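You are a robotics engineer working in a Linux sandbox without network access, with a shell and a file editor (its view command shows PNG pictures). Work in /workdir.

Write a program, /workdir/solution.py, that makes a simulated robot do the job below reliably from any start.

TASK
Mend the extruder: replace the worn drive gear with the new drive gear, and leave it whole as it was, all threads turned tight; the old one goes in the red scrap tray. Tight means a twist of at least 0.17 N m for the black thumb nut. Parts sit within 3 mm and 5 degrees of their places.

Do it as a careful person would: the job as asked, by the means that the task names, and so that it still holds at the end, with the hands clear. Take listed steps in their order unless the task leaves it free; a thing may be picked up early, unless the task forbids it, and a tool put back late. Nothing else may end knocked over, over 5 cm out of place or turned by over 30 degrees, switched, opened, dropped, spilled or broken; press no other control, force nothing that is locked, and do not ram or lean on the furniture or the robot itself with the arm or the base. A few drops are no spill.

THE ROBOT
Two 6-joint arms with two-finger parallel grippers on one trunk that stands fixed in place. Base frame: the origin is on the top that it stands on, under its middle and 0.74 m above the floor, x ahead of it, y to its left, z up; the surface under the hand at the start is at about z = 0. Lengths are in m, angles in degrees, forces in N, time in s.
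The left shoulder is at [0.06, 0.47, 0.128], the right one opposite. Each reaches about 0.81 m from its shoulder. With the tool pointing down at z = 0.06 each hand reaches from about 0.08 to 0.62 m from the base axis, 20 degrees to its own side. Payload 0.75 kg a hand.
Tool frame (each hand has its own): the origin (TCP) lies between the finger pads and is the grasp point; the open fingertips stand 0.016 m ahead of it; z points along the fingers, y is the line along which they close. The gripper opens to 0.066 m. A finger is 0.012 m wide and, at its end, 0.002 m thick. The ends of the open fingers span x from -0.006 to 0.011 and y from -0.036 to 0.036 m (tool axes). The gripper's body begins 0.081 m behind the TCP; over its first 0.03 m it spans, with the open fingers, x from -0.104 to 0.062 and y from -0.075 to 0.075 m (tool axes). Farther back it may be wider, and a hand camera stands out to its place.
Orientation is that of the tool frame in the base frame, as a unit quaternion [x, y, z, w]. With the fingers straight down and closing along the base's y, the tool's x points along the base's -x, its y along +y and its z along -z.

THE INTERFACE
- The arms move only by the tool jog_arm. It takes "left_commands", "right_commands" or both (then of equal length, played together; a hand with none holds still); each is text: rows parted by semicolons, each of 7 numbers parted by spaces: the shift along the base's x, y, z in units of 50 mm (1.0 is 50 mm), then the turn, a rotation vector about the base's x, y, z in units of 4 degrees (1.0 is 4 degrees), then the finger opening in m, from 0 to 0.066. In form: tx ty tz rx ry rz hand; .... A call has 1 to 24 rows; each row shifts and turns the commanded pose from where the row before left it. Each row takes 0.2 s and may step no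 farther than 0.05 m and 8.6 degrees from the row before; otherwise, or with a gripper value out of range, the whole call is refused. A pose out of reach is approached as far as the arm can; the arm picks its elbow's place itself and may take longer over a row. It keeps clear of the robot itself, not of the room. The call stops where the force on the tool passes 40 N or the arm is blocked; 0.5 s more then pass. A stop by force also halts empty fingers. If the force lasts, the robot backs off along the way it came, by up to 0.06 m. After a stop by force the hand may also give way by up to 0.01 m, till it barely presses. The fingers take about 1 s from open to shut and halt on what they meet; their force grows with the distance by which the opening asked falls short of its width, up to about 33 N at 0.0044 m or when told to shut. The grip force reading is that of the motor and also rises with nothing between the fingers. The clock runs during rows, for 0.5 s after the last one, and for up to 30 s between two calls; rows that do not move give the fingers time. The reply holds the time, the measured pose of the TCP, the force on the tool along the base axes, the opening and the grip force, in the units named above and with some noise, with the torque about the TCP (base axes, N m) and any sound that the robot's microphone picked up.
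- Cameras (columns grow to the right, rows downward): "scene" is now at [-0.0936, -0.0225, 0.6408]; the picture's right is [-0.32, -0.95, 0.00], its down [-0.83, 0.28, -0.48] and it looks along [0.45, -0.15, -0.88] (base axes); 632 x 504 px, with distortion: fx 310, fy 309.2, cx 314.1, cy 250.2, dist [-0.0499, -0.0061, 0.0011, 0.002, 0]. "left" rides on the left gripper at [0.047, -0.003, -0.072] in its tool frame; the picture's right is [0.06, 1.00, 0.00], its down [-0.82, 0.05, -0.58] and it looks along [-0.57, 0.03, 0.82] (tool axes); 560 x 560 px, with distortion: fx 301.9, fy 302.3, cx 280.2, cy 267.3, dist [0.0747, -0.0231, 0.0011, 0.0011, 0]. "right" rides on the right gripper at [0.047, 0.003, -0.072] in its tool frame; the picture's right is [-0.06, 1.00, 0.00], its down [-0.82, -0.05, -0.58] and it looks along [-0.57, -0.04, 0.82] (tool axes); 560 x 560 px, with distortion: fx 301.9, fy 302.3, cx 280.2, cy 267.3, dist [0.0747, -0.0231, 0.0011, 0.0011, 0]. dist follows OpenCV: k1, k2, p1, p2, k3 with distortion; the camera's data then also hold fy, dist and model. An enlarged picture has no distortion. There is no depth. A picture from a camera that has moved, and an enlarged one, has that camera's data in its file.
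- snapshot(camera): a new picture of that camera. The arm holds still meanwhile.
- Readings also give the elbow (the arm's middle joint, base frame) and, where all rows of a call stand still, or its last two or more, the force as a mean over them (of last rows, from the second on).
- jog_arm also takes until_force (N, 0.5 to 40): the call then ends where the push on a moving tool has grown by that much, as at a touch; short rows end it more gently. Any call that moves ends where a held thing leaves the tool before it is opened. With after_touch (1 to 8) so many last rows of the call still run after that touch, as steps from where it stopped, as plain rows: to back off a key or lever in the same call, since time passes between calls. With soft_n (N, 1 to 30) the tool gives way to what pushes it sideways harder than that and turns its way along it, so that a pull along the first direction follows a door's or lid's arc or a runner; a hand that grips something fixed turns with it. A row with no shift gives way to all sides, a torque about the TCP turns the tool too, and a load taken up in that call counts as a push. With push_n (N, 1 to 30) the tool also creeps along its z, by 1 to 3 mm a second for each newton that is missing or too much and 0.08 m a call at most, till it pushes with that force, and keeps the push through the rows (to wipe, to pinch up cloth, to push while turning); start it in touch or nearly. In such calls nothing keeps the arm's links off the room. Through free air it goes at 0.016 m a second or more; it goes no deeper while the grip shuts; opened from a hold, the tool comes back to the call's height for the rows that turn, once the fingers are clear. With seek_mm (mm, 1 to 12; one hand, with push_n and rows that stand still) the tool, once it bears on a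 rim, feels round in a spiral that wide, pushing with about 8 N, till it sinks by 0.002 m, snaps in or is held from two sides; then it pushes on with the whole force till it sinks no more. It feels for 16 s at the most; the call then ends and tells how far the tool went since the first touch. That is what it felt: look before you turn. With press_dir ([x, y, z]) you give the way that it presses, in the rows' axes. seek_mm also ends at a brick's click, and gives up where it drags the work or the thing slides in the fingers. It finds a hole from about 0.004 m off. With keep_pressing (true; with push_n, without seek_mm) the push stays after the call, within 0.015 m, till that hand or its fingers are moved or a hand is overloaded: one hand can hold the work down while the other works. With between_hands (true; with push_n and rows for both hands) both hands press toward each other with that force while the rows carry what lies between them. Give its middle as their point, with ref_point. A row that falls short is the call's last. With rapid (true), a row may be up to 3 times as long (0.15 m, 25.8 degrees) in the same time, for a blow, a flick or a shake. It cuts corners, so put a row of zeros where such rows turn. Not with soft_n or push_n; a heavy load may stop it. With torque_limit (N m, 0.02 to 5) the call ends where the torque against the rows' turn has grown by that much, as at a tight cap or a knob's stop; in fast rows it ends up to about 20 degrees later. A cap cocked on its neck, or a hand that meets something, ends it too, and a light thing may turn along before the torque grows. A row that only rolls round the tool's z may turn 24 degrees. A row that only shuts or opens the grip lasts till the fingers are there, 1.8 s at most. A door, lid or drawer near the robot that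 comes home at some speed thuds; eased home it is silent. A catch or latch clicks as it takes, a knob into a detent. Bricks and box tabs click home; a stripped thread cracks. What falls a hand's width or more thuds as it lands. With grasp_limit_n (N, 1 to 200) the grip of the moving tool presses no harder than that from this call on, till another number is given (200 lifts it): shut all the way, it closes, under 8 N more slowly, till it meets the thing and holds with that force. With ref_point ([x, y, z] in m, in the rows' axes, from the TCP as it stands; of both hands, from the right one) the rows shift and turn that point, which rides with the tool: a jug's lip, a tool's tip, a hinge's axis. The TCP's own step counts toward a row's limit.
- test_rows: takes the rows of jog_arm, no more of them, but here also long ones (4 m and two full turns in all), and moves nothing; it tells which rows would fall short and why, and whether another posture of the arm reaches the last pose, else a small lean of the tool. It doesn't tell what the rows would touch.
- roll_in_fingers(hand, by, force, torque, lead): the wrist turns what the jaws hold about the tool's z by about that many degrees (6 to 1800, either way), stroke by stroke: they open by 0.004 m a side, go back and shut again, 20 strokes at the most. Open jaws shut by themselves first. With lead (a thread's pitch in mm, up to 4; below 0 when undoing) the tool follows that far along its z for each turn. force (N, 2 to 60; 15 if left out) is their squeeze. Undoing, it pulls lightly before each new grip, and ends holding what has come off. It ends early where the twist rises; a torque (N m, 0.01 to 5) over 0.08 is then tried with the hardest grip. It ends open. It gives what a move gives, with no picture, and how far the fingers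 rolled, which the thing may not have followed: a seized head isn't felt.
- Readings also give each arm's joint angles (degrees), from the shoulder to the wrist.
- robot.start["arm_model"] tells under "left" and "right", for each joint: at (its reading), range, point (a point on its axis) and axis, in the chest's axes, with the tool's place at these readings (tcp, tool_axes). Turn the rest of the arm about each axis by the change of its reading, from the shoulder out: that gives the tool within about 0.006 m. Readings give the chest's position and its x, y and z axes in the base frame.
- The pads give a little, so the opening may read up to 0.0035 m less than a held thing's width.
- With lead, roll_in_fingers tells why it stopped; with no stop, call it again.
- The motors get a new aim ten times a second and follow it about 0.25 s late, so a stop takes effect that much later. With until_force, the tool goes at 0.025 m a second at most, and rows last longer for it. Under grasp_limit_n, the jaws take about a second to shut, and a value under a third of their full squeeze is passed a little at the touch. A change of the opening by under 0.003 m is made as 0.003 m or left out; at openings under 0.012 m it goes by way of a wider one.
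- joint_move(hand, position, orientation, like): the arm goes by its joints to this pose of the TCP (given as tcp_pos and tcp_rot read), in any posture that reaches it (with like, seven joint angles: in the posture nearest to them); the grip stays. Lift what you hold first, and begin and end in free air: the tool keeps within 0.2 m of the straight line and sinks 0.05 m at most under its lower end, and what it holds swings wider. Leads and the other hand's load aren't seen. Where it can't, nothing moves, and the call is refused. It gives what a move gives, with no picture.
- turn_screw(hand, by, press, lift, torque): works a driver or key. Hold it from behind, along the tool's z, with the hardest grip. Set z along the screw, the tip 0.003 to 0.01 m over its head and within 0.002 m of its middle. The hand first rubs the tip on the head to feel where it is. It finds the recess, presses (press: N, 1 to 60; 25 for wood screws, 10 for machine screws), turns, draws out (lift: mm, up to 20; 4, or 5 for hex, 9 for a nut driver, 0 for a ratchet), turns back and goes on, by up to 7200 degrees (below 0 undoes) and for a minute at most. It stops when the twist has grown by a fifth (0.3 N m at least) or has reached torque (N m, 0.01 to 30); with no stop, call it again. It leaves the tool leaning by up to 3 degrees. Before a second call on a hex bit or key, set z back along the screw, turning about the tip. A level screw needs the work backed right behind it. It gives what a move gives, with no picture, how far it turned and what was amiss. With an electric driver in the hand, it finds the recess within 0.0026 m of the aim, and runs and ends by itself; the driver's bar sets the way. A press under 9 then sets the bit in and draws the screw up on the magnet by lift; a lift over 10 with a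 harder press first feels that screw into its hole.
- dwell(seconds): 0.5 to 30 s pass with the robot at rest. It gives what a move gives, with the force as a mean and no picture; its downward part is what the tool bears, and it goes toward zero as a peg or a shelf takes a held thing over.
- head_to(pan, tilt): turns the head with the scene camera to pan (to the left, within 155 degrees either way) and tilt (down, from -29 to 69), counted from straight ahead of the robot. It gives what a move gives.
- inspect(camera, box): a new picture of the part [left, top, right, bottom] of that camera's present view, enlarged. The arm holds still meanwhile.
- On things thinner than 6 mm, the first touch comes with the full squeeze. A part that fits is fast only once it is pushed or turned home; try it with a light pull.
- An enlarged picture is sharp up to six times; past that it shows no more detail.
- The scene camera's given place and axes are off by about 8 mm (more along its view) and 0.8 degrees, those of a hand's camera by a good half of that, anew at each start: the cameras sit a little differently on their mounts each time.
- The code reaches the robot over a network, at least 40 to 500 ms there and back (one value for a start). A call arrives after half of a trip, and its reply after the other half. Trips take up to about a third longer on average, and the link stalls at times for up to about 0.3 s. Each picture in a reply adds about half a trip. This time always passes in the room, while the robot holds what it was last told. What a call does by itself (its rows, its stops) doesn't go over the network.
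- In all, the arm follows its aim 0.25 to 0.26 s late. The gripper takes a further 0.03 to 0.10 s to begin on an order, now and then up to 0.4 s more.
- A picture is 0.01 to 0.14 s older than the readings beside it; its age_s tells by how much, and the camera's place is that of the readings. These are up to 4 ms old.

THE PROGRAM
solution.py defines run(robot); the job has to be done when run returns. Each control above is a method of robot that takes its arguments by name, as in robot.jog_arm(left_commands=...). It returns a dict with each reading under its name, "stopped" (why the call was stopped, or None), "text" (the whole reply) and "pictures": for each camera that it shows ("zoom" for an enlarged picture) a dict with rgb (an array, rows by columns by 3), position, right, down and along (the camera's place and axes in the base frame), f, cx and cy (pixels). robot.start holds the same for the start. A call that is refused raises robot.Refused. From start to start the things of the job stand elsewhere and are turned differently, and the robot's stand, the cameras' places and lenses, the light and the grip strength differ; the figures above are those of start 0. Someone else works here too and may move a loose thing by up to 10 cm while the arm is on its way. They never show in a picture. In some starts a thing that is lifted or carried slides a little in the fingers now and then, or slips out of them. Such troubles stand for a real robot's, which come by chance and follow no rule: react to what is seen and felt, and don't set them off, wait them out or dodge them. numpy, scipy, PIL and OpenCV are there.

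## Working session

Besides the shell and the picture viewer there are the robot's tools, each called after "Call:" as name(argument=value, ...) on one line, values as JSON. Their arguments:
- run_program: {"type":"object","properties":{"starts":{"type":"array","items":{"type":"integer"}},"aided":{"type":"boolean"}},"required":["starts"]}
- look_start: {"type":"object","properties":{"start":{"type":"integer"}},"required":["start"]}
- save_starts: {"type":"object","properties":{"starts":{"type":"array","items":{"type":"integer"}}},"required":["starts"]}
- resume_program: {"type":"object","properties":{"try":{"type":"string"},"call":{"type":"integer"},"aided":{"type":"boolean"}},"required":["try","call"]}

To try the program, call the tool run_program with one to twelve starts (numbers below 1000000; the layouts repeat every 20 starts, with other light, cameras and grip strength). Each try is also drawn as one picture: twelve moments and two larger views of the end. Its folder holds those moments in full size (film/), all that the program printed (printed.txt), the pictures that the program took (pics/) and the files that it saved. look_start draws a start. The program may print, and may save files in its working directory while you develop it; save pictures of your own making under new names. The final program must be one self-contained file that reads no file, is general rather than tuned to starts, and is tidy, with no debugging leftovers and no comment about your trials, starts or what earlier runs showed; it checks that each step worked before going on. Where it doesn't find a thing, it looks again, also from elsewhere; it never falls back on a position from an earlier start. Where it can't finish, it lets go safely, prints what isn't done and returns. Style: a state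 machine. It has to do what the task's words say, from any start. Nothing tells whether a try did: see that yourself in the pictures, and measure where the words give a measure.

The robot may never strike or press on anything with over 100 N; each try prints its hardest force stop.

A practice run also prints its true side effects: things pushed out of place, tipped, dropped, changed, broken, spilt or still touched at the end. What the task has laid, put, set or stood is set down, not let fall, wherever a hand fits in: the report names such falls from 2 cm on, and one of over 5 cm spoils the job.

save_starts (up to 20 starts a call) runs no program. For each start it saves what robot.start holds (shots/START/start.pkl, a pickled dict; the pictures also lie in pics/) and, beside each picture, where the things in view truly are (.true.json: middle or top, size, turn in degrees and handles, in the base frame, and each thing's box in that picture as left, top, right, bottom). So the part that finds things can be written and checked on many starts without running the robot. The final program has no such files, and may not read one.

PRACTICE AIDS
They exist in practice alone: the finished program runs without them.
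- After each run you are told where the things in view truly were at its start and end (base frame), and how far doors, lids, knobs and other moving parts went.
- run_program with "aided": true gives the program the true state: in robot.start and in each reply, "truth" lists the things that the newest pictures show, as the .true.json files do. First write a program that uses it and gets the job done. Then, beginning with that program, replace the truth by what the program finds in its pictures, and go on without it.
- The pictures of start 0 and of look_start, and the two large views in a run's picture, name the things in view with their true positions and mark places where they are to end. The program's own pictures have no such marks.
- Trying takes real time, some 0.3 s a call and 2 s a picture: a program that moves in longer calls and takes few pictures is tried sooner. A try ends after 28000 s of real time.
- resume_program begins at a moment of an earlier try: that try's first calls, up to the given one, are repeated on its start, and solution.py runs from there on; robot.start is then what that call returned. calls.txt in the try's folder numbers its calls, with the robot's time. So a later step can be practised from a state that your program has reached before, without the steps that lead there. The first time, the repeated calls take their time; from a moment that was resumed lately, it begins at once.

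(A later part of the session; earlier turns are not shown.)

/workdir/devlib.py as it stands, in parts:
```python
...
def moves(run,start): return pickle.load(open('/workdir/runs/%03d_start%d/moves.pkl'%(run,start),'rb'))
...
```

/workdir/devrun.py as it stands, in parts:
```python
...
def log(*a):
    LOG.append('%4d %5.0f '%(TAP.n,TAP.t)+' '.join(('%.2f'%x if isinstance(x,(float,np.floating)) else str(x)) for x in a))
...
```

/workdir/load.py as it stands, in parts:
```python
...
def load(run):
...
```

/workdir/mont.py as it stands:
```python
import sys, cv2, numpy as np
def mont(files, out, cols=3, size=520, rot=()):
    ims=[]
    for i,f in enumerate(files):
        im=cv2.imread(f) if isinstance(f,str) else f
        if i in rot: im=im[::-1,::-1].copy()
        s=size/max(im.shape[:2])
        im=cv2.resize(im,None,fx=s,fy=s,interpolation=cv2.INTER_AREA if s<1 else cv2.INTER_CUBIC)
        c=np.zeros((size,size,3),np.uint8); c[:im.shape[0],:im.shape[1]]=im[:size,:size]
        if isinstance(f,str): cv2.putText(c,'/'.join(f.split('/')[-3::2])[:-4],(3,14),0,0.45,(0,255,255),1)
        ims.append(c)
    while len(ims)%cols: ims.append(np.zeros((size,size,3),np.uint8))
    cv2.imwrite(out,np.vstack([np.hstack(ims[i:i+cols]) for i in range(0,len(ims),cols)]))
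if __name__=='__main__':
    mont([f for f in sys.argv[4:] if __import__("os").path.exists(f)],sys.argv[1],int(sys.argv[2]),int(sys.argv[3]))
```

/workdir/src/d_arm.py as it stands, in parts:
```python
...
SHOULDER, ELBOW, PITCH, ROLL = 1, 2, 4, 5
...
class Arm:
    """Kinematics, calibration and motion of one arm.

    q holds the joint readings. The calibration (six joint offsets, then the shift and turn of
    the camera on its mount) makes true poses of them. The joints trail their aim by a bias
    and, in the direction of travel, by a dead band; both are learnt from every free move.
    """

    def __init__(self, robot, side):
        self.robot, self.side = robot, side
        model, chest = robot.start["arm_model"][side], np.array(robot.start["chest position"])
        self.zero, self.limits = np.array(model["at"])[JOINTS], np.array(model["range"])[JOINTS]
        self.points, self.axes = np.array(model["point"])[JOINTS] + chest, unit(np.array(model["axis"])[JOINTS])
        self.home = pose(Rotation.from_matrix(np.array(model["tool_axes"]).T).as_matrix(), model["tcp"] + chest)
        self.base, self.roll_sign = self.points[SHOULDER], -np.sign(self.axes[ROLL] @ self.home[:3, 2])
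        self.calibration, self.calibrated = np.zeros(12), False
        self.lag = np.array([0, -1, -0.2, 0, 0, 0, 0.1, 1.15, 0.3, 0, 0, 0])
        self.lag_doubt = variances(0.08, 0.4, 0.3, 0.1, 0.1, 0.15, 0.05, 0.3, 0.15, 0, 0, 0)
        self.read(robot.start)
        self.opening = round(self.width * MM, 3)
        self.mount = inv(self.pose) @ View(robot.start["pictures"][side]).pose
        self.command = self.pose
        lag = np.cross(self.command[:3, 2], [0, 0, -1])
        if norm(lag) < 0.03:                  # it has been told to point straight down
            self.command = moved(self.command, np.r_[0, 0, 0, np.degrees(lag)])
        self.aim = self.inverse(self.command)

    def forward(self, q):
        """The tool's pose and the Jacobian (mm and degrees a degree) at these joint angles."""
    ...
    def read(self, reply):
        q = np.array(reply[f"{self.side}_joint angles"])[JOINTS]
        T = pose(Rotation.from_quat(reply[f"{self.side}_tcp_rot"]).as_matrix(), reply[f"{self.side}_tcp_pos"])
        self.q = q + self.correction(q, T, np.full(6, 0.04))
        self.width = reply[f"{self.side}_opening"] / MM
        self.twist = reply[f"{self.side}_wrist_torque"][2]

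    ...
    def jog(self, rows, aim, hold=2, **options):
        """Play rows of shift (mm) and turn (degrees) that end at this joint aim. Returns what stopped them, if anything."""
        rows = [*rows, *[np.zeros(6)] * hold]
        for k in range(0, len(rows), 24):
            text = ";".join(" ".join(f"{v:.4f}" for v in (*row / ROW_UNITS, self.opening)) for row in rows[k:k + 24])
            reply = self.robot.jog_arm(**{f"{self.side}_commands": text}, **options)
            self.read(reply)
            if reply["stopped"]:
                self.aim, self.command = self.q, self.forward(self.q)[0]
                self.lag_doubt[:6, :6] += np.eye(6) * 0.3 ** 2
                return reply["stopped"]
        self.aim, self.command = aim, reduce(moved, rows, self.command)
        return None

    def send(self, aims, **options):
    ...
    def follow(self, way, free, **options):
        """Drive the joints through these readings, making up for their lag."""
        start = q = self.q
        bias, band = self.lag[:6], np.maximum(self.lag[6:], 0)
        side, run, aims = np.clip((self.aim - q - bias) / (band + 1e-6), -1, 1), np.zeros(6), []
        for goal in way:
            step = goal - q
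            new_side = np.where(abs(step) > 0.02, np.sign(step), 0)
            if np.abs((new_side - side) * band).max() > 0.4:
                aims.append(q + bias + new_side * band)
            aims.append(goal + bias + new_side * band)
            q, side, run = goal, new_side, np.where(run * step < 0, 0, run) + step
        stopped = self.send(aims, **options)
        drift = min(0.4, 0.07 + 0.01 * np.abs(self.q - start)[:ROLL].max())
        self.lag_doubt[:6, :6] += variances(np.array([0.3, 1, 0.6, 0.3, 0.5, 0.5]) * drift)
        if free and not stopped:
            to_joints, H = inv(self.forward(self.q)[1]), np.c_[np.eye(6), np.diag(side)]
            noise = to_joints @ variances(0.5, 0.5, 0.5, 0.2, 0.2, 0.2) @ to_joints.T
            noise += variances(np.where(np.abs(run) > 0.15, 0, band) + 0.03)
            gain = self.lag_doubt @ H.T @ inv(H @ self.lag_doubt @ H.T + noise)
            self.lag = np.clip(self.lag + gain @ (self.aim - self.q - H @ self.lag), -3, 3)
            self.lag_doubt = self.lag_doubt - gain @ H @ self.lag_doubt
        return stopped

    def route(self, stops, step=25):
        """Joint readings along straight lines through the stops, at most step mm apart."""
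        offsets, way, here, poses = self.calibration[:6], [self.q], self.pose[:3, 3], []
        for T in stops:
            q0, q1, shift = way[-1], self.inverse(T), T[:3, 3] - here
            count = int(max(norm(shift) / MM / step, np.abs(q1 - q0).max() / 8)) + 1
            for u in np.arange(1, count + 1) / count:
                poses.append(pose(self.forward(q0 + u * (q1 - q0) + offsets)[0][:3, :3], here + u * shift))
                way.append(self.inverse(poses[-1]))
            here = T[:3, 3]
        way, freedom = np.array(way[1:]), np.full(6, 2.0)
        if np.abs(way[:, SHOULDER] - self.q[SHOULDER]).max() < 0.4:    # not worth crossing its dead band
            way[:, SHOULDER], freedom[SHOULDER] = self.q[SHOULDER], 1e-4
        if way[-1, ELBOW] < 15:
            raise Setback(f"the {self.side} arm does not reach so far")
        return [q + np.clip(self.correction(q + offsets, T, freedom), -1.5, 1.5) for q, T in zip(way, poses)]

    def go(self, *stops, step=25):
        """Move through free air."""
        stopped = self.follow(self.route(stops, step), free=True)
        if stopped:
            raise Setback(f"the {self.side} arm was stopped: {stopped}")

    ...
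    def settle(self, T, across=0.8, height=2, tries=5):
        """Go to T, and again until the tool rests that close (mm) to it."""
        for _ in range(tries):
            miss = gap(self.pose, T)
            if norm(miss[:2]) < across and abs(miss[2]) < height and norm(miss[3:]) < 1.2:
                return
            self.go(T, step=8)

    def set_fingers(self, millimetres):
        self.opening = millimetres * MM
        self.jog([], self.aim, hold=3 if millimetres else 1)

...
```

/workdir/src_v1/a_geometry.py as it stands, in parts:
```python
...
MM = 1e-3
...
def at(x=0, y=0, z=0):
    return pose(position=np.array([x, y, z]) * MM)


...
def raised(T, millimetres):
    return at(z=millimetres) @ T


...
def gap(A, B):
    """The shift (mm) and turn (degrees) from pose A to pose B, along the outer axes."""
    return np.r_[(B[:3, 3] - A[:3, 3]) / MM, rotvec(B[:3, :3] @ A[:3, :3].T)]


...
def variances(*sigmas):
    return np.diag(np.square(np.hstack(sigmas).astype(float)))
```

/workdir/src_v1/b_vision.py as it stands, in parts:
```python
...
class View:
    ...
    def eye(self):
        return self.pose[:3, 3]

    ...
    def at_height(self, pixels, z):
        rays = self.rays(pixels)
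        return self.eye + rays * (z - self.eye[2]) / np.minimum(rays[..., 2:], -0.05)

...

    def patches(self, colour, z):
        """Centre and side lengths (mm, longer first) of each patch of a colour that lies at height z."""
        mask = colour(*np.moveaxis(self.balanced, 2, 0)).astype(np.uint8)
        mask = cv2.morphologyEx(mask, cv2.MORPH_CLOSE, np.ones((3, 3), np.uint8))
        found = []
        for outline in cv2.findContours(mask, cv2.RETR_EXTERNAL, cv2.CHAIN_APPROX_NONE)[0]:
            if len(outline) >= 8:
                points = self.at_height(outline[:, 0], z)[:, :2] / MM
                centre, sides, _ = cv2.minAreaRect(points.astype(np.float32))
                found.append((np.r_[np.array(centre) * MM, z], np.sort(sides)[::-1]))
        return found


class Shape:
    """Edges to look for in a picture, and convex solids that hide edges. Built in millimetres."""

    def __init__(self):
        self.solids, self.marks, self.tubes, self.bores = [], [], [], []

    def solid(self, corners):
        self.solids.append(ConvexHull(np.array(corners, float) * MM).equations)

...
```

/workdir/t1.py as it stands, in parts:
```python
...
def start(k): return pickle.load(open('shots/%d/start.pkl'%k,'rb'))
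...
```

```bash
cd /workdir && grep -v '     mv' runs/037_start0/log.txt | cut -c1-185 | sed -n '150,275p' | grep -v ' cal '
```

```text
 175   363  held 0.78 [-2.64  0.07 24.47] [ 0.45 -0.   -0.89] w 20.00
 175   363 == fit new gear
 178   370  locate 0.85 [-0.92 -0.56  0.45  0.1   0.28 -0.13]
 180   372  locate 0.84 [ 0.01  0.24  0.03 -0.14 -0.    0.02]
 180   372  part new gear 0.91 [ 0.11  0.23  0.12  0.7  -0.27 -0.06] ([0.316, -0.004, 0.108], -68.0, 1)
 180   372  held 0.91 [-2.81  0.03 24.25] [ 0.46 -0.   -0.89] w 20.00
 185   380    settle [-0.69  1.18 -0.41]
 186   383    push [-0.67 -0.03 -0.65] F [ 6.3 -6.7  2.9] tw -0.20 w 20.00 off [ 0.84 -0.09 27.17 -0.28 -0.38  0.  ]
 187   385    push [0.04 0.08 0.24] F [-0.2  0.4  4.3] tw -0.05 w 20.00 off [-0.   -0.12 22.95 -0.08 -0.05  0.  ]
 187   385  ENGAGED new gear [-0.   -0.12 22.95 -0.08 -0.05  0.  ]
 188   387    push [-0.03 -0.34 -0.92] F [ 3.9 -5.2  1.2] tw -0.22 w 20.00 off [ 0.16  0.17 18.9  -0.28 -0.3   0.  ]
 189   389    push [-0.13 -0.04 -2.  ] F [-4.3  4.5 -1.5] tw 0.13 w 20.00 off [ 0.21 -0.09 15.92 -0.16 -0.12  0.  ]
 190   392    push [ 0.07  0.22 -0.98] F [ 5.6 -8.4  2.5] tw -0.16 w 20.00 off [ 0.02 -0.31 11.89 -0.08 -0.23  0.  ]
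 191   394    push [-0.18  0.01 -0.66] F [ 3.3 -4.9  1.5] tw -0.17 w 20.00 off [ 0.23 -0.09  7.56 -0.08 -0.22  0.  ]
 192   397    push [ 0.01  0.05 -0.97] F [ 7.1 -8.5  2.6] tw -0.22 w 20.00 off [ 0.06 -0.19  3.55 -0.21 -0.16  0.  ]
 193   399    push [ 0.18 -0.19 -0.73] F [-0.4  0.4 -0.9] tw -0.11 w 20.00 off [-0.15  0.11 -0.71 -0.04 -0.03  0.  ]
 193   399  lowered new gear [-0.15  0.11 -0.71 -0.04 -0.03  0.  ]
 199   414  locate 0.72 [ 1.12  0.22 -0.55  0.23 -0.14  0.13]
 199   414  part new gear 0.61 [  0.02   0.02  -0.45   0.     0.1  -15.63] ([0.316, -0.003, 0.068], -68.0, 0)
 199   414  part new gear 0.61 [ -0.02   0.04  -2.33   0.     0.1  -15.58] ([0.316, -0.003, 0.068], -68.0, 0)
 199   414  part new gear 0.36 [ 0.03  0.04 -1.05 -0.01  0.   -4.11] ([0.316, -0.003, 0.068], -68.0, 0)
 199   414  height new gear -0.45
 199   414 == pick_up 
 201   419  part cover 0.00 [0. 0. 0. 0. 0. 0.] ([0.359, -0.337, 0.005], -149.0, 0)
 201   419 SETBACK the cover is not where it was
 201   419 == survey 
 205   429 SAID ['taken']
 206   429  scene [ 320.3    -4.69    0.   -109.4     0.  ] ([0.316, -0.003, 0.051], -110.0, 0)
 206   429  leaflet [[0.43 0.02 0.01]] ([0.529, 0.02, 0.133], -91.0, 0)
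 206   429 == pick_up 
 208   435  part cover 0.84 [-0.28  0.18 -0.06 -0.5   0.73  0.  ] ([0.359, -0.337, 0.005], -149.0, 0)
 210   440    settle [ 0.23 -0.14 -0.28]
 211   440  part cover 0.83 [ 0.41 -0.21  0.21 -0.05  0.03  0.04] ([0.359, -0.337, 0.005], -149.0, 0)
 211   440    settle [ 0.66 -0.34 -0.07]
 212   442  shut cover 29.00 [-7.11  0.   17.96] [ 24.93   7.48 124.29  -2.48  48.49  -8.19]
 214   444  part cover 0.86 [ 0.04 -0.05 -0.06 -0.25 -0.05 -0.19] ([0.358, -0.337, 0.026], -149.0, 0)
 214   444  held 0.86 [-7.12 -0.07 18.02] [-0.    0.01 -1.  ] w 29.00
 214   444 == fit cover
 217   452  locate 0.72 [ 0.21  0.24 -0.6   0.36 -0.28 -1.1 ]
 219   455  locate 0.77 [-0.1  -0.53  0.01  1.91 -0.54 -0.03]
 220   455  part cover 0.76 [ 0.01 -0.03 -0.08  0.03 -0.05  0.01] ([0.316, -0.003, 0.105], -109.0, 0)
 220   455  held 0.76 [-7.1  -0.08 18.1 ] [-0.    0.01 -1.  ] w 29.00
 225   464    settle [0.17 0.24 1.59]
 226   466    push [0.05 0.34 1.04] F [ 6.7 13.6  3.5] tw -0.01 w 29.00 off [-0.06 -0.37 18.82 -0.1   0.06 -0.04]
 227   468    push [ 0.18 -0.08 -1.72] F [ 6.1 11.1  3.2] tw -0.03 w 29.00 off [-0.17  0.09 16.54  0.03  0.   -0.12]
 227   468  ENGAGED cover [-0.17  0.09 16.54  0.03  0.   -0.12]
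 228   470    push [ 0.06 -0.05 -2.97] F [2.5 4.2 1. ] tw 0.02 w 29.00 off [-0.11  0.12 14.53  0.11 -0.08 -0.11]
 229   472    push [-0.2  -0.25 -2.37] F [ 6.3 10.   3.2] tw 0.02 w 29.00 off [ 0.21  0.36 11.93  0.22 -0.24 -0.11]
 230   473    push [ 0.09 -0.14 -2.18] F [ 1.6  4.6 -0.2] tw -0.03 w 29.00 off [-0.09  0.25  9.15  0.22 -0.24 -0.08]
 231   476    push [ 0.83 -0.07 -3.2 ] F [2.  5.4 2.1] tw -0.01 w 29.00 off [-0.89  0.18  7.38  0.23 -0.02 -0.12]
 232   478    push [ 0.55 -0.07 -1.52] F [ 6.8 14.4  3.1] tw 0.00 w 29.00 off [-0.57  0.2   3.94  0.3  -0.16 -0.11]
 233   480    push [ 0.55 -0.06 -4.86] F [ -7.5 -11.9  -4.6] tw 0.01 w 29.00 off [-0.57  0.19  3.85  0.29 -0.16 -0.11]
 234   483    push [ 0.9   0.18 -3.56] F [-1.6 -2.5  6. ] tw -0.01 w 29.00 off [-0.44 -0.04  2.45  0.29 -0.17 -0.13]
 235   485    push [ 0.46  0.22 -5.02] F [ -6.  -11.1  -3.6] tw 0.01 w 29.00 off [-0.48 -0.1   2.56  0.26 -0.15 -0.13]
 236   487    push [ 0.8   0.06 -4.93] F [ 1.5  3.8 -2.8] tw -0.03 w 29.00 off [-0.39 -0.06  2.53  0.25 -0.25 -0.17]
 237   490    push [ 0.29 -0.29 -4.93] F [ 4.2  9.  -3. ] tw 0.03 w 29.00 off [-0.19 -0.18  2.53  0.55 -0.09 -0.65]
 238   492    push [ 0.08  0.64 -5.1 ] F [ 2.5  3.3 -3.6] tw 0.02 w 29.00 off [-0.17 -0.14  2.71  0.53 -0.13 -1.39]
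 239   495    push [ 0.62 -0.24 -4.81] F [ 3.3  5.4 -3.5] tw -0.04 w 29.00 off [-0.43  0.02  2.59  0.46 -0.16  0.11]
 240   497    push [-0.84  1.23 -4.82] F [ -7.8 -17.8   1.6] tw -0.14 w 29.00 off [-0.09  0.12  2.46  0.35 -0.25  0.44]
 241   499    push [ 1.32 -0.37 -4.84] F [ 7.9 19.6  2.7] tw 0.15 w 29.00 off [ 0.04  0.29  2.4   0.45 -0.07 -1.59]
 242   501    push [ 0.68 -0.78 -4.8 ] F [-2.1 -2.5  6.2] tw -0.02 w 29.00 off [ 0.06  0.33  2.37  0.57 -0.04 -1.55]
 243   503    push [ 0.4   0.07 -4.68] F [ -8.7 -13.8   1.2] tw -0.10 w 29.00 off [ 0.08  0.28  2.25  0.37 -0.39  0.89]
 244   505    push [ 0.6   0.11 -4.75] F [ 6.2 10.3  0.1] tw -0.07 w 29.00 off [ 0.06  0.32  2.28  0.17 -0.15  0.35]
 245   507    push [-0.58 -1.76 -4.7 ] F [4.4 7.8 2.5] tw 0.07 w 29.00 off [ 0.37  0.55  2.3   0.61 -0.34 -0.  ]
 246   510    push [ 0.66 -0.54 -4.74] F [ 7.6 17.2  0.5] tw 0.02 w 29.00 off [-0.38 -0.02  2.3   0.44 -0.13 -0.38]
 247   512    push [ 1.13 -1.1  -4.53] F [-6.3 -9.8  3.5] tw 0.44 w 29.00 off [-0.08 -0.07  2.1   0.54 -0.02 -1.74]
 248   514    push [ 0.26  1.15 -4.53] F [-1.4 -4.8  7.2] tw -0.21 w 29.00 off [-0.36  0.32  2.08  0.34 -0.19 -0.6 ]
 249   516    push [ 0.3   0.8  -4.72] F [ -9.2 -17.    1.6] tw 0.07 w 29.00 off [ 0.24  0.2   2.28  0.37 -0.15  0.66]
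 250   518    push [-0.84 -1.02 -4.62] F [11.  18.1  0.4] tw -0.19 w 29.00 off [ 0.19  0.25  2.17  0.32 -0.23  0.79]
 251   520    push [-1.17  0.4  -4.21] F [-2.5 -3.8  5.5] tw 0.08 w 29.00 off [ 0.46  0.22  1.78  0.46 -0.29  0.1 ]
 251   520  lowered cover [ 0.46  0.22  1.78  0.46 -0.29  0.1 ]
 256   528  locate 0.71 [-0.12 -0.16  0.92 -2.2   0.79  0.31]
 256   528  part cover 0.77 [ 0.02 -0.1   0.21 -0.19  0.04  0.29] ([0.316, -0.003, 0.084], -109.0, 0)
 256   528  part cover 0.77 [ 0.01 -0.11 -1.77 -0.2   0.04  0.29] ([0.316, -0.003, 0.084], -109.0, 0)
 256   528  part cover 0.77 [ 0.01 -0.12 -3.75 -0.21  0.05  0.28] ([0.316, -0.003, 0.084], -109.0, 0)
 256   528  height cover 0.25
 256   528 == pick_up 
 258   534  part thumb nut 0.74 [-0.42  0.03  1.14 -0.03 -0.13  0.38] ([0.156, -0.098, 0.007], 98.0, 0)
 261   540    settle [-0.44 -0.12  0.62]
 262   540  part thumb nut 0.71 [ 0.48  0.69  0.01 -0.18 -0.07 -0.1 ] ([0.156, -0.098, 0.007], 98.0, 0)
 262   540    settle [0.01 0.63 0.63]
 263   542  shut thumb nut 23.70 [-0.87  0.   20.1 ] [64.91 28.23 96.17 18.52 74.99 38.61]
 265   545  part thumb nut 0.76 [-0.01 -0.09 -0.08 -0.81  0.54 -2.96] ([0.156, -0.099, 0.026], 98.0, 0)
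 265   545  held 0.76 [-0.88 -0.09 20.18] [ 0.45  0.02 -0.89] w 23.70
 265   545 == fit thumb nut
 268   553  locate 0.76 [-0.5   0.64  0.17  0.15  0.05  0.11]
 270   556  locate 0.73 [ 0.3  -0.08  0.46  0.12  0.12  0.02]
 270   556  part thumb nut 0.72 [-0.04  0.09  1.44  0.27  0.06  2.63] ([0.309, -0.025, 0.113], 21.0, 1)
 270   556  held 0.72 [-0.15 -0.06 18.93] [ 0.45  0.01 -0.89] w 23.70
 275   564    settle [-0.45  0.24 -0.99]
 276   567    push [-0.34 -0.19 -2.53] F [5.7 5.8 3.1] tw 0.08 w 23.70 off [ 0.48  0.16 12.49 -0.14 -0.38 -0.  ]
 277   568    push [0.26 0.32 0.52] F [6.5 8.4 3.2] tw 0.20 w 23.70 off [-0.09 -0.32  7.93 -0.1  -0.39 -0.  ]
 277   568  ENGAGED thumb nut [-0.09 -0.32  7.93 -0.1  -0.39 -0.  ]
 278   570    push [ 0.25  0.26 -3.38] F [3.4 2.5 3.6] tw 0.20 w 23.70 off [-0.11 -0.31  7.89  0.29 -0.42 -0.  ]
 278   570  lowered thumb nut [-0.11 -0.31  7.89  0.29 -0.42 -0.  ]
 284   585  locate 0.72 [ 0.61 -0.98 -1.25  0.76 -0.5  -0.45]
 284   585  part thumb nut 0.56 [-0.34  0.16  2.67 -0.    0.1   1.21] ([0.308, -0.026, 0.102], 18.0, 0)
 284   585  part thumb nut 0.57 [-0.34  0.16  0.71 -0.01  0.11  1.19] ([0.308, -0.026, 0.102], 18.0, 0)
 284   585  part thumb nut 0.55 [-0.18  0.07 -0.55 -0.11  0.01  1.27] ([0.308, -0.026, 0.102], 18.0, 0)
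 284   585  height thumb nut 7.71
 284   585 == tighten 
 286   587  locate 0.72 [-0.16  0.08  0.06  0.12  0.   -0.01]
 286   587  part thumb nut 0.32 [-0.15  0.08 -0.23 -0.    0.01  0.11] ([0.308, -0.026, 0.102], 18.0, 0)
 286   587  part thumb nut 0.31 [ 0.03 -0.12  2.59  0.02  0.1  -3.95] ([0.308, -0.026, 0.102], 18.0, 0)
 286   587  part thumb nut 0.59 [-0.29  0.16  3.77 -0.01  0.06  1.13] ([0.308, -0.026, 0.102], 18.0, 0)
 286   587  part thumb nut 0.59 [-0.28  0.15  1.8  -0.04  0.06  1.04] ([0.308, -0.026, 0.102], 18.0, 0)
 286   587  part thumb nut 0.58 [-0.21  0.06  0.53 -0.11  0.01  0.66] ([0.308, -0.026, 0.102], 18.0, 0)
 286   587  height thumb nut 7.77
 288   590  locate 0.77 [ 0.06  0.16  0.45 -1.    0.41  0.01]
 291   596  locate 0.68 [ 0.42 -0.27  0.96 -0.04  0.19  0.03]
 291   596  part thumb nut 0.55 [-0.57  0.23 -1.96  0.12 -0.07  0.46] ([0.308, -0.026, 0.102], 18.0, 0)
 291   596  height thumb nut 5.80
 292   598    settle [ 0.27 -0.09  1.35]
 293   599  grip 23.70 5.80 [ 1.26  0.   20.3 ] [ 320.67   -5.32    1.18 -110.52    0.31] ([0.316, -0.004, 0.051], -110.0, 0)
 294   601    push [-0.27 -0.38 -5.23] F [2.1 3.6 1.9] tw -0.02 w 23.70
 295   605    spin -300.00 roll -149.51 F [ -9.2 -17.2  -1.6] tw 0.07 w 23.50
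 296   607    push [ 0.11 -0.09 -0.1 ] F [-3.5 -5.6 -0.2] tw 0.02 w 23.50
 299   612  locate 0.68 [-0.1  -0.06 -0.23 -0.02  0.01  0.04]
 299   612  part thumb nut 0.57 [ -0.58   0.28   0.15   0.06   0.04 -10.11] ([0.308, -0.026, 0.101], 83.0, 0)
 299   612  height thumb nut 5.12
 304   625    settle [ 0.69 -0.29 -1.19]
 305   626  grip 23.70 5.12 [ 1.11  0.   22.78] [ 320.56   -5.42    0.95 -110.48    0.3 ] ([0.316, -0.004, 0.051], -110.0, 0)
 306   628    push [ 0.   0.  -4.5] F [3.1 6.  9.9] tw 0.03 w 23.70
 307   632    spin -300.00 roll -149.60 F [ -6.1 -11.7   0.6] tw 0.08 w 23.70
 308   634    push [-0.01 -0.01 -0.  ] F [6.4 9.5 5.8] tw 0.01 w 23.70
 311   639  locate 0.68 [ 0.13  0.07  0.21  0.08 -0.04 -0.01]
```

```bash
cd /workdir && awk '$1>=350' runs/037_start0/log.txt | cut -c1-215 | head -50; python3 - <<'E'
import pickle
s=pickle.load(open('shots/0/start.pkl','rb'))
print(s['arm_model']['right']['range'])
E
```

```text
 350   740    push [0.   0.   0.09] F [4.  8.7 3. ] tw 0.00 w 22.80
 353   746  locate 0.69 [-0.26 -0.1  -0.11 -0.04  0.    0.  ]
 353   746  part thumb nut 0.56 [-0.51  0.27  0.04  0.02  0.08 -2.35] ([0.308, -0.026, 0.096], 91.0, 0)
 353   746  height thumb nut 0.16
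 354   748    settle [-0.07  0.16  0.52]
 355   749  grip 23.70 0.16 [ 0.29  0.   20.97] [ 320.53   -5.65    0.88 -110.48    0.23] ([0.316, -0.004, 0.051], -110.0, 0)
 356   751    push [-0.03 -0.06 -4.48] F [ 7.4 11.8  9.2] tw -0.03 w 23.70
 357   756 STOP stopped in row 17 (right hand): the torque grew by the amount asked; the commanded pose is now the measured one
 357   756    spin -300.00 roll 21.69 F [1.  1.6 0.4] tw -0.24 w 22.80
 358   758    push [-0.01 -0.06  0.07] F [ 4.8 10.3  5.4] tw -0.14 w 22.80
 361   761  locate 0.73 [ 0.    0.31 -0.42  0.32  0.04 -0.19]
 361   761  part thumb nut 0.54 [-0.37  0.28  0.57 -0.04 -0.   -0.12] ([0.308, -0.026, 0.096], -27.0, 0)
 361   761  height thumb nut 0.56
 364   767    settle [0.39 0.04 1.09]
 365   768  grip 23.00 0.56 [ 1.6   0.   20.43] [ 320.48   -4.89    0.47 -110.67    0.51] ([0.316, -0.004, 0.051], -110.0, 0)
 366   769    spin -4 roll 52.39 F [2.4 1.5 4.5] tw 0.28 w 23.00
 367   770    spin -4 roll 48.60 F [3.  2.8 6.7] tw 0.38 w 23.00
 368   772    spin -4 roll 44.70 F [ 0.9 -1.7  3.8] tw 0.42 w 23.00
 369   773    push [-0.01 -0.01  0.08] F [ 0.9  1.7 -1. ] tw -0.04 w 23.00
 370   775 == check 
 373   780  locate 0.72 [-0.24 -0.14 -0.79  0.28 -0.39  0.15]
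 373   780  part cover 0.72 [ 0.02 -0.22  0.39 -0.46  0.14  0.34] ([0.317, -0.004, 0.084], -109.0, 0)
 373   780  part cover 0.72 [ 0.02 -0.23 -1.59 -0.47  0.15  0.33] ([0.317, -0.004, 0.084], -109.0, 0)
 373   780  height cover 0.41
 373   780  part thumb nut 0.58 [-0.43  0.16  0.92 -0.06  0.1   5.07] ([0.308, -0.026, 0.096], -37.0, 0)
 373   780  part thumb nut 0.56 [-0.28 -0.11  0.1  -0.17 -0.01  5.19] ([0.308, -0.026, 0.096], -37.0, 0)
 373   780  height thumb nut 0.92
[[-175.0, 175.0], [-104.0, 70.0], [0.0, 0.0], [2.0, 178.0], [-175.0, 175.0], [-105.0, 126.0], [-175.0, 175.0]]
```

```bash
cd /workdir && grep -h 'STOP' runs/03[5-8]_start*/log.txt | cut -c1-220 | sed 's/^ *[0-9]* *[0-9]* //; s/row [0-9]*/row N/' | sort | uniq -c; grep -B14 -A22 STOP runs/037_start2/log.txt | cut -c1-200 | head -60
```

```text
      1 STOP stopped in row N (left hand): the torque grew by the amount asked; the commanded pose is now the measured one
      3 STOP stopped in row N (right hand): the held thing left the tool; the commanded pose is now the measured one
      1 STOP stopped in row N (right hand): the torque grew by the amount asked; the commanded pose is now the measured one
  15    38  fingers [-0.6   0.18  0.3 ]
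  15    38  cal right 0.76 [374.96 -15.66   0.   -64.07   0.  ] [ 0.48 -0.08 -0.02 -3.47 -1.04  1.29  5.7  -1.55  0.78  0.1   0.33  0.02]
  15    38  leaflet [[ 0.49 -0.03  0.  ]] ([0.581, -0.024, 0.133], -93.0, 0)
  17    44  locate 0.83 [-0.    0.16  0.38  0.02 -0.06  0.08]
  17    44  part thumb nut 0.69 [ 0.17  0.12  0.2  -0.05  0.08 -6.86] ([0.377, -0.028, 0.096], -63.0, 0)
  17    44  part thumb nut 0.69 [ 0.15  0.1  -1.77 -0.05  0.09 -6.82] ([0.377, -0.028, 0.096], -63.0, 0)
  17    44  part thumb nut 0.69 [ 0.13  0.09 -3.72 -0.06  0.09 -6.82] ([0.377, -0.028, 0.096], -63.0, 0)
  17    44  part thumb nut 0.68 [ 0.11  0.07 -5.68 -0.07  0.09 -6.78] ([0.377, -0.028, 0.096], -63.0, 0)
  17    44  part thumb nut 0.15 [-0.03  0.05  1.41 -0.02  0.01  7.69] ([0.377, -0.028, 0.096], -63.0, 0)
  17    44  height thumb nut 0.20
  19    47  locate 0.80 [ 0.09  0.44  0.07 -0.11  0.33 -0.12]
  22    52  locate 0.73 [ 0.36 -0.05  0.68  0.02  0.23 -0.52]
  22    52  part thumb nut 0.64 [-0.06 -0.36 -0.35  0.46 -0.08  7.17] ([0.377, -0.028, 0.096], -64.0, 0)
  22    52  height thumb nut -0.15
  24    55 STOP stopped in row 1 (right hand): the held thing left the tool; the commanded pose is now the measured one
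  24    55 SETBACK the right arm was stopped: stopped in row 1 (right hand): the held thing left the tool; the commanded pose is now the measured one
  24    55 == survey 
  28    63 SAID ['taken']
  29    63  scene [374.91 -15.67   0.   -64.75   0.  ] ([0.366, -0.007, 0.051], -63.0, 0)
  29    63  leaflet [[ 0.49 -0.03  0.  ]] ([0.581, -0.024, 0.133], -93.0, 0)
  29    63 == unscrew 
  31    70  locate 0.81 [ 0.31  0.36  0.43 -0.14  0.2   0.53]
  31    70  part thumb nut 0.72 [ 0.1   0.07 -0.11  0.01  0.12  6.8 ] ([0.377, -0.028, 0.096], -64.0, 0)
  31    70  part thumb nut 0.71 [ 0.07  0.05 -2.06  0.01  0.12  6.77] ([0.377, -0.028, 0.096], -64.0, 0)
  31    70  part thumb nut 0.71 [ 0.05  0.03 -4.01  0.01  0.13  6.74] ([0.377, -0.028, 0.096], -64.0, 0)
  31    70  part thumb nut 0.70 [-0.01 -0.03 -5.89 -0.    0.13  6.1 ] ([0.377, -0.028, 0.096], -64.0, 0)
  31    70  part thumb nut 0.14 [ 0.02 -0.01  0.67  0.    0.01  6.24] ([0.377, -0.028, 0.096], -64.0, 0)
  31    70  height thumb nut -0.11
  33    72  locate 0.77 [ 0.24  0.47  0.5  -0.18  0.29 -0.24]
  36    77  locate 0.75 [ 0.34  0.31  0.44  0.33  0.07 -0.58]
  36    77  part thumb nut 0.67 [-0.1  -0.41 -0.19  0.31  0.01 -7.57] ([0.377, -0.028, 0.096], -64.0, 0)
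  36    77  height thumb nut -0.19
  40    84 STOP stopped in row 3 (right hand): the held thing left the tool; the commanded pose is now the measured one
  40    84 SETBACK the right arm was stopped: stopped in row 3 (right hand): the held thing left the tool; the commanded pose is now the measured one
```

```bash
cd /workdir && cat > t5.py <<'E'
import sys,pickle,numpy as np
np.set_printoptions(precision=2,suppress=True,linewidth=200)
r,s,a,b=map(int,sys.argv[1:5])
for m in pickle.load(open('runs/%03d_start%d/moves.pkl'%(r,s),'rb')):
    if a<=m['n']<=b:
        J=m['J'];print(m['n'],m['side'][0],int(m['free']),'want',(J@(m['way'][-1]-m['q0']))[:3],'miss',(J@(m['q']-m['way'][-1]))[:3],'lead0',(J@(m['aim0']-m['q0']))[:3],'lead',(J@(m['aim']-m['q']))[:3],(m['aim']-m['q'])[:3],'lag',m['lag'][[0,1,2,7,8]],m['stopped'] and 'STOP')
E
python3 t5.py 37 0 348 374; echo; python3 t5.py 37 2 14 42
```

```text
350 r 0 want [-0. -0.  0.] miss [-0.   -0.   -0.09] lead0 [1.99 2.96 3.49] lead [1.45 3.56 7.27] [-0.08 -1.2   0.68] lag [-0.08 -1.19  0.68  1.1   0.14] None
354 r 1 want [ 0.01 -0.82 -2.57] miss [ 0.06 -0.16 -0.52] lead0 [1.   3.6  5.99] lead [ 1.54  3.98 -1.51] [-0.07  0.03  0.23] lag [-0.08 -1.19  0.68  1.1   0.14] None
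356 r 0 want [-0.04 -0.03 -4.49] miss [0.07 0.08 4.47] lead0 [ 1.63  3.19 -1.5 ] lead [1.06 3.12 2.24] [-0.06 -1.15  1.53] lag [-0.06 -1.16  0.55  1.1   0.14] None
358 r 0 want [-0. -0.  0.] miss [-0.01  0.04 -0.09] lead0 [0. 0. 0.] lead [1.44 3.64 7.64] [ 0.01 -0.96  0.19] lag [-0.06 -1.16  0.55  1.1   0.14] None
362 r 1 want [-1.23 -3.12 -0.12] miss [0.9  2.67 3.92] lead0 [ 0.32 -0.48  7.01] lead [-0.31  1.75 -5.34] [ 0.51  0.62 -0.02] lag [-0.06 -1.16  0.55  1.1   0.14] None
363 r 1 want [-0.86 -2.67 -3.79] miss [0.66 1.67 1.34] lead0 [-0.3   1.76 -5.28] lead [-0.88 -0.13 -6.74] [0.4  0.75 0.03] lag [ 0.21 -0.74  0.58  1.1   0.14] None
364 r 1 want [-0.66 -1.68 -1.3 ] miss [-0.4  -0.07 -1.12] lead0 [-0.88 -0.17 -6.71] lead [-0.19  0.52 -5.42] [ 0.4   0.66 -0.06] lag [ 0.22 -0.57  0.52  1.1   0.14] None
369 r 0 want [-0. -0.  0.] miss [ 0.01  0.01 -0.08] lead0 [-0.25  0.56 -5.44] lead [ 0.3  -0.16  3.32] [ 0.25 -0.59  0.4 ] lag [ 0.25 -0.58  0.4   1.1   0.14] None
371 r 1 want [-0.6  -1.21 34.74] miss [ 0.79  0.47 -2.65] lead0 [ 0.07 -0.18  3.14] lead [-0.37 -0.48 16.43] [ 0.23 -1.92  0.16] lag [ 0.25 -0.58  0.4   1.1   0.14] None
372 r 1 want [ 5.15 16.97  3.6 ] miss [ 0.36 -1.41  0.11] lead0 [-0.47 -0.52 17.  ] lead [-0.44  0.88  5.52] [-0.12 -0.81  0.36] lag [ 0.24 -0.82  0.39  1.11  0.14] None
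374 r 1 want [-174.66 -276.    -63.66] miss [1.02 1.93 9.24] lead0 [-1.12  0.88  1.65] lead [-1.51 -2.9  -7.17] [-1.36 -0.33  1.59] lag [ 0.2  -0.81  0.33  1.11  0.14] None

16 r 1 want [-0.27  2.   -4.05] miss [-0.55  1.24  0.51] lead0 [1.07 4.   7.38] lead [1.64 1.61 5.29] [ 0.15 -0.69  0.29] lag [ 0.1  -0.64 -0.16  1.33  0.31] None
18 r 1 want [ 13.9  -18.46  -7.78] miss [-1.15  1.27  4.81] lead0 [1.82 1.77 4.86] lead [ 2.36  0.92 12.64] [ 0.09 -1.39  0.05] lag [ 0.1  -0.67 -0.11  1.32  0.34] None
20 r 1 want [  0.42  -2.03 -29.7 ] miss [-0.94  0.42 -4.67] lead0 [ 2.86  1.53 12.59] lead [ 2.92  0.59 -5.02] [ 0.02  0.7  -0.34] lag [ 0.02 -0.34 -0.07  1.19  0.36] None
23 r 1 want [2.39 0.64 7.03] miss [-1.13 -2.84 -4.74] lead0 [ 4.51  2.58 -3.12] lead [ 6.2   5.99 21.98] [-0.3  -2.08 -0.54] lag [ 0.02 -0.56 -0.18  1.01  0.37] None
24 r 1 want [1.12 2.82 4.8 ] miss [ 0.77 -0.63 -2.18] lead0 [ 6.14  5.88 22.2 ] lead [0. 0. 0.] [0. 0. 0.] lag [-0.03 -0.78 -0.4   1.08  0.51] STOP
25 r 1 want [-1.78 -2.64 35.18] miss [3.64 4.54 7.06] lead0 [0. 0. 0.] lead [ 0.91  0.24 -5.18] [-0.01  0.58 -0.07] lag [-0.03 -0.78 -0.4   1.08  0.51] None
26 r 1 want [-240.22 -247.27 -112.26] miss [1.26 1.26 8.37] lead0 [ 1.48  0.21 -2.27] lead [-2.3  -2.49 -8.14] [ 0.76 -1.51  2.77] lag [ 0.   -0.5   0.38  1.1   0.49] None
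30 r 1 want [ -60.5   320.18 -168.13] miss [ 0.6  -2.89  3.53] lead0 [-2.52  1.17 -0.59] lead [-0.79  1.93 -4.89] [ 0.44 -2.    4.54] lag [ 0.23 -1.04  1.62  1.09  0.47] None
32 r 1 want [ 12.   -15.97 -12.26] miss [0.89 3.58 2.65] lead0 [ 1.08  4.93 -4.86] lead [ 0.22 -0.26  3.71] [ 0.18 -4.37  7.26] lag [ 0.36 -0.9   1.9   1.09  0.47] None
34 r 1 want [ -1.98  -4.84 -27.3 ] miss [-0.78 -0.19 -4.97] lead0 [-0.77 -1.79  3.23] lead [ 1.23 -0.33  9.09] [ 0.05 -4.19  5.79] lag [ 0.28 -1.21  2.85  1.09  0.49] None
37 r 1 want [2.23 1.86 9.48] miss [-2.43 -1.98 -9.18] lead0 [ 2.61  1.51 13.17] lead [ 4.46  2.7  13.25] [-0.21 -0.86 -1.01] lag [ 0.23 -1.85  3.    1.09  0.49] None
38 r 1 want [2.43 1.95 9.19] miss [-2.33 -1.6  -8.87] lead0 [ 4.43  2.66 13.21] lead [5.46 2.47 4.14] [-0.32  0.22 -1.21] lag [ 0.06 -1.52  2.21  1.08  0.54] None
39 r 1 want [2.29 1.53 8.88] miss [-1.51 -1.1  -7.11] lead0 [5.45 2.43 4.16] lead [ 5.86  2.67 10.06] [-0.36 -0.29 -1.42] lag [-0.04 -1.87  1.65  0.97  0.62] None
40 r 1 want [1.36 0.86 7.11] miss [1.91 1.92 1.64] lead0 [ 5.73  2.44 10.19] lead [0. 0. 0.] [0. 0. 0.] lag [-0.09 -2.12  1.25  0.94  0.64] STOP
```

```bash
cd /workdir && ls runs/037_start0/*.jpg | xargs -n1 basename | tr '\n' ' '; ls runs/037_start0/film; python3 mont.py tmp/m.png 3 500 runs/037_start0/v0145_worngear.jpg runs/037_start0/v0217_body.jpg runs/037_start0/v0220_cover.jpg runs/037_start0/v0180_body.jpg runs/037_start0/v0270_body.jpg runs/037_start0/v0256_body.jpg
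```

```text
v0007_body.jpg v0009_body.jpg v0011_body.jpg v0014_body.jpg v0017_body.jpg v0019_body.jpg v0022_body.jpg v0028_body.jpg v0037_body.jpg v0045_body.jpg v0051_body.jpg v0060_body.jpg v0068_body.jpg v0075_body.jpg v0081_body.jpg v0086_body.jpg v0088_thumbnut.jpg v0091_thumbnut.jpg v0101_body.jpg v0103_body.jpg v0114_cover.jpg v0117_cover.jpg v0125_body.jpg v0127_body.jpg v0140_worngear.jpg v0145_worngear.jpg v0153_body.jpg v0155_body.jpg v0158_body.jpg v0161_body.jpg v0164_newgear.jpg v0171_newgear.jpg v0175_newgear.jpg v0178_body.jpg v0180_body.jpg v0180_newgear.jpg v0199_body.jpg v0201_cover.jpg v0208_cover.jpg v0211_cover.jpg v0214_cover.jpg v0217_body.jpg v0219_body.jpg v0220_cover.jpg v0256_body.jpg v0258_thumbnut.jpg v0262_thumbnut.jpg v0265_thumbnut.jpg v0268_body.jpg v0270_body.jpg v0270_thumbnut.jpg v0284_body.jpg v0286_body.jpg v0288_body.jpg v0291_body.jpg v0299_body.jpg v0311_body.jpg v0320_body.jpg v0327_body.jpg v0336_body.jpg v0345_body.jpg v0353_body.jpg v0361_body.jpg v0373_body.jpg 00_0s.png
01_38s.png
02_66s.png
03_101s.png
04_144s.png
05_205s.png
06_256s.png
07_359s.png
08_478s.png
09_625s.png
10_696s.png
11_785s.png
```

View /workdir/tmp/m.png

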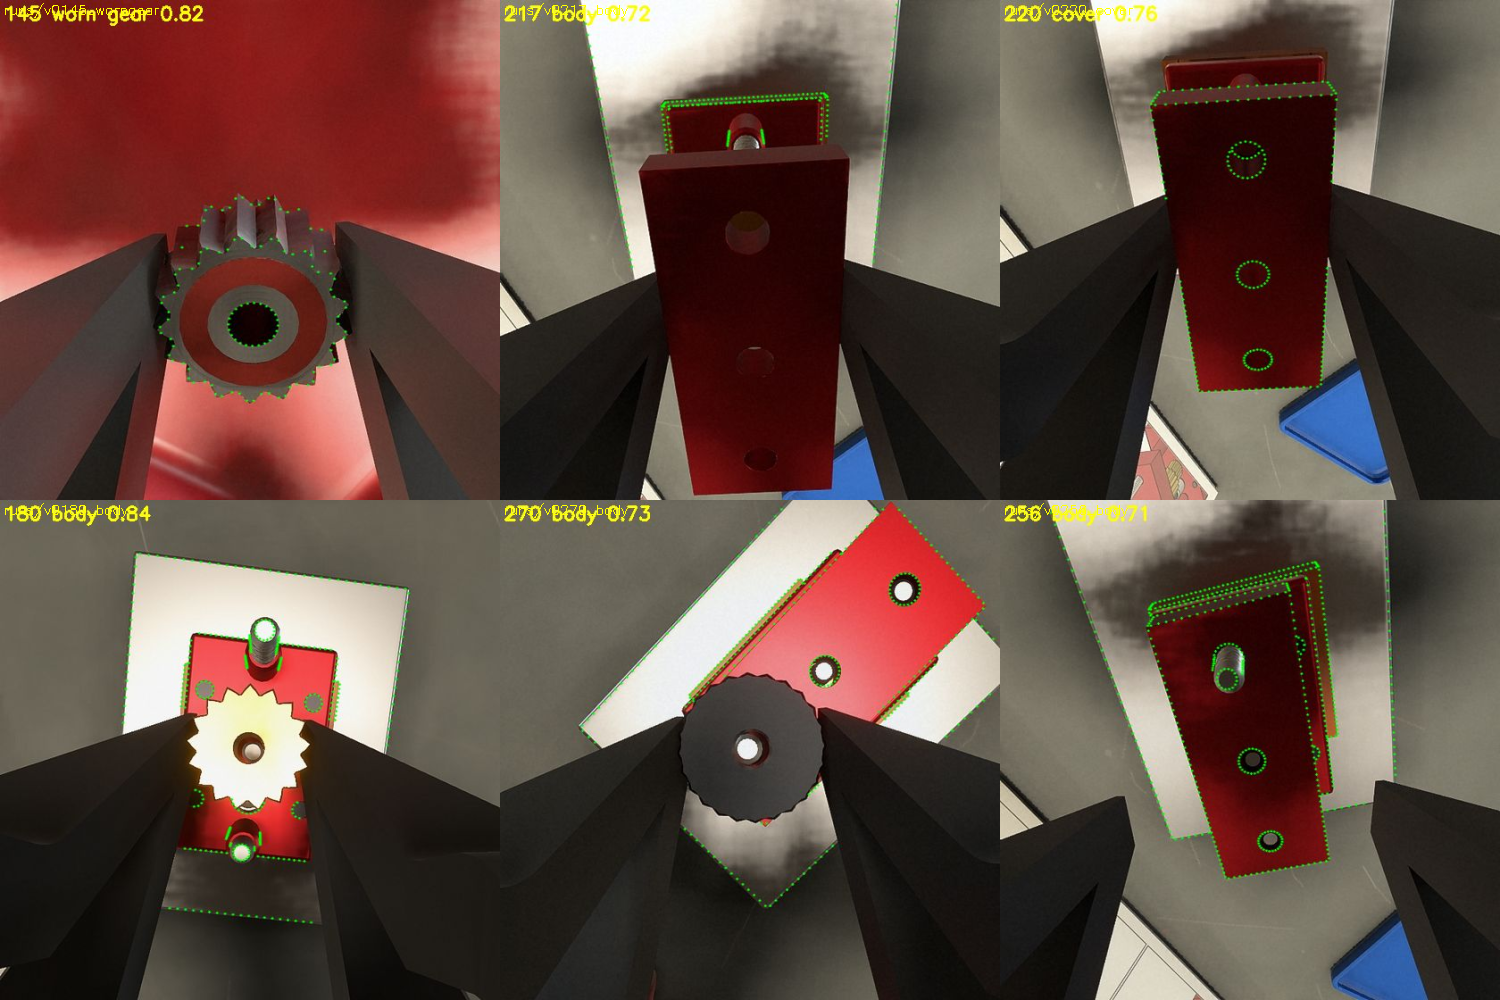

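```bash
cd /workdir && cp -r src src_v2 && python3 - <<'E'
import re
p='src/d_arm.py';s=open(p).read()
s=s.replace('''    and, in the direction of travel, by a dead band; both are learnt from every free move.
''','''    and, in the direction of travel, by a dead band. Every free move teaches both of these,
    and any shift of the commanded pose, which the robot does not report.
''')
s=s.replace("self.lag_doubt = variances(0.08, 0.4, 0.3, 0.1, 0.1, 0.15, 0.05, 0.3, 0.15, 0, 0, 0)",
"self.lag_doubt = variances(0.08, 0.4, 0.3, 0.1, 0.1, 0.15, 0.05, 0.3, 0.15, 0, 0, 0, 2, 2, 5)")
s=s.replace('''        rows = [*rows, *[np.zeros(6)] * hold]
''','''        rows, lead = [*rows, *[np.zeros(6)] * hold], np.r_[(self.aim - self.q)[:ROLL], 0]
''')
s=s.replace('''                self.aim, self.command = self.q, self.forward(self.q)[0]
                self.lag_doubt[:6, :6] += np.eye(6) * 0.3 ** 2
''','''                self.aim, self.command = self.q + lead, self.forward(self.q + lead)[0]
                self.lag_doubt += variances(np.full(6, 0.3), np.zeros(6), 3, 3, 10)
''')
old=s[s.index("        bias, band = self.lag[:6]"):s.index("    def route(")]
new='''        bias, band = self.lag[:6], np.maximum(self.lag[6:], 0)
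        side, run, aims = np.clip((self.aim - q - bias) / (band + 1e-6), -1, 1), np.zeros(6), []
        for goal in way:
            step = goal - q
            new_side = np.where(abs(step) > 0.02, np.sign(step), 0)
            if np.abs((new_side - side) * band).max() > 0.4:
                aims.append(q + bias + new_side * band)
            aims.append(goal + bias + new_side * band)
            q, side, run = goal, new_side, np.where(run * step < 0, 0, run) + step
        stopped = self.send(aims, **options)
        drift = min(0.4, 0.07 + 0.01 * np.abs(self.q - start)[:ROLL].max())
        self.lag_doubt[:6, :6] += variances(np.array([0.3, 1, 0.6, 0.3, 0.5, 0.5]) * drift)
        if free and not stopped:
            self.learn_lag(side, np.where(np.abs(run) > 0.15, 0, band))
        return stopped

    def learn_lag(self, side, slack):
        """A Kalman update from where the joints came to rest, each on the given side of its dead band."""
        to_joints = inv(self.forward(self.q)[1])
        H = np.c_[np.eye(6), np.diag(side), -to_joints[:, :3]]
        noise = to_joints @ variances(0.5, 0.5, 0.5, 0.2, 0.2, 0.2) @ to_joints.T + variances(slack + 0.03)
        gain = self.lag_doubt @ H.T @ inv(H @ self.lag_doubt @ H.T + noise)
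        change, shift = np.split(gain @ (self.aim - self.q - H[:, :12] @ self.lag), [12])
        self.lag, self.lag_doubt = np.clip(self.lag + change, -3, 3), self.lag_doubt - gain @ H @ self.lag_doubt
        self.command, self.aim = at(*shift) @ self.command, self.aim + to_joints[:, :3] @ shift

'''
s=s.replace(old,new)
s=s.replace('''        if way[-1, ELBOW] < 15:
''','''        if norm(gap(self.forward(way[-1] + offsets)[0], stops[-1])[:3]) > 30:
''')
s=s.replace('''    def set_fingers(self''','''    def descend(self, T, across=0.8):
        """Come down on T in two moves, so that the second one knows the lag."""
        self.go(raised(T, 20), raised(T, 9), step=8)
        self.settle(T, across)

    def set_fingers(self''')
open(p,'w').write(s)

p='src/b_vision.py';s=open(p).read()
old=s[s.index("    def patches("):s.index("class Shape:")]
new='''    def patches(self, mask, z):
        """Centre and side lengths (mm, longer first) of each patch of the mask, taken to lie at height z."""
        mask = cv2.morphologyEx(mask.astype(np.uint8), cv2.MORPH_CLOSE, np.ones((3, 3), np.uint8))
        found = []
        for outline in cv2.findContours(mask, cv2.RETR_CCOMP, cv2.CHAIN_APPROX_NONE)[0]:
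            if len(outline) >= 8 and cv2.contourArea(outline, True) < 0:       # not a hole
                points = self.at_height(outline[:, 0], z)[:, :2] / MM
                centre, sides, _ = cv2.minAreaRect(points.astype(np.float32))
                found.append((np.r_[np.array(centre) * MM, z], np.sort(sides)[::-1]))
        return found

    def coloured(self, colour, z):
        return self.patches(colour(*np.moveaxis(self.balanced, 2, 0)), z)

    def blots(self, size):
        """The centres of patches on the table that differ from what is round them and are about so long (mm)."""
        width = min(int(0.05 * self.f / self.eye[2]), 100) * 2 + 1
        ground = cv2.medianBlur(self.rgb, width) + 8.0
        contrast = np.abs(np.log((cv2.GaussianBlur(self.rgb, (0, 0), 1) + 8.0) / ground)).max(axis=2)
        found = []
        for level in (0.6, 0.4, 0.25):
            found += [centre for centre, sides in self.patches(contrast > level, 0.01)
                      if 0.7 * size < sides[0] < size + 20 and 12 < sides[1] < 50
                      and all(norm(centre - other) > 0.012 for other in found)]
        return found


'''
s=s.replace(old,new)
open(p,'w').write(s)
E
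python3 - <<'E'
import cv2,numpy as np
m=np.zeros((20,20),np.uint8);m[2:18,2:18]=1;m[6:12,6:12]=0
cs,h=cv2.findContours(m,cv2.RETR_CCOMP,cv2.CHAIN_APPROX_NONE)
print([cv2.contourArea(c,True) for c in cs],h)
E
```

```text
[-225.0, 47.0] [[[-1 -1  1 -1]
  [-1 -1 -1  0]]]
```

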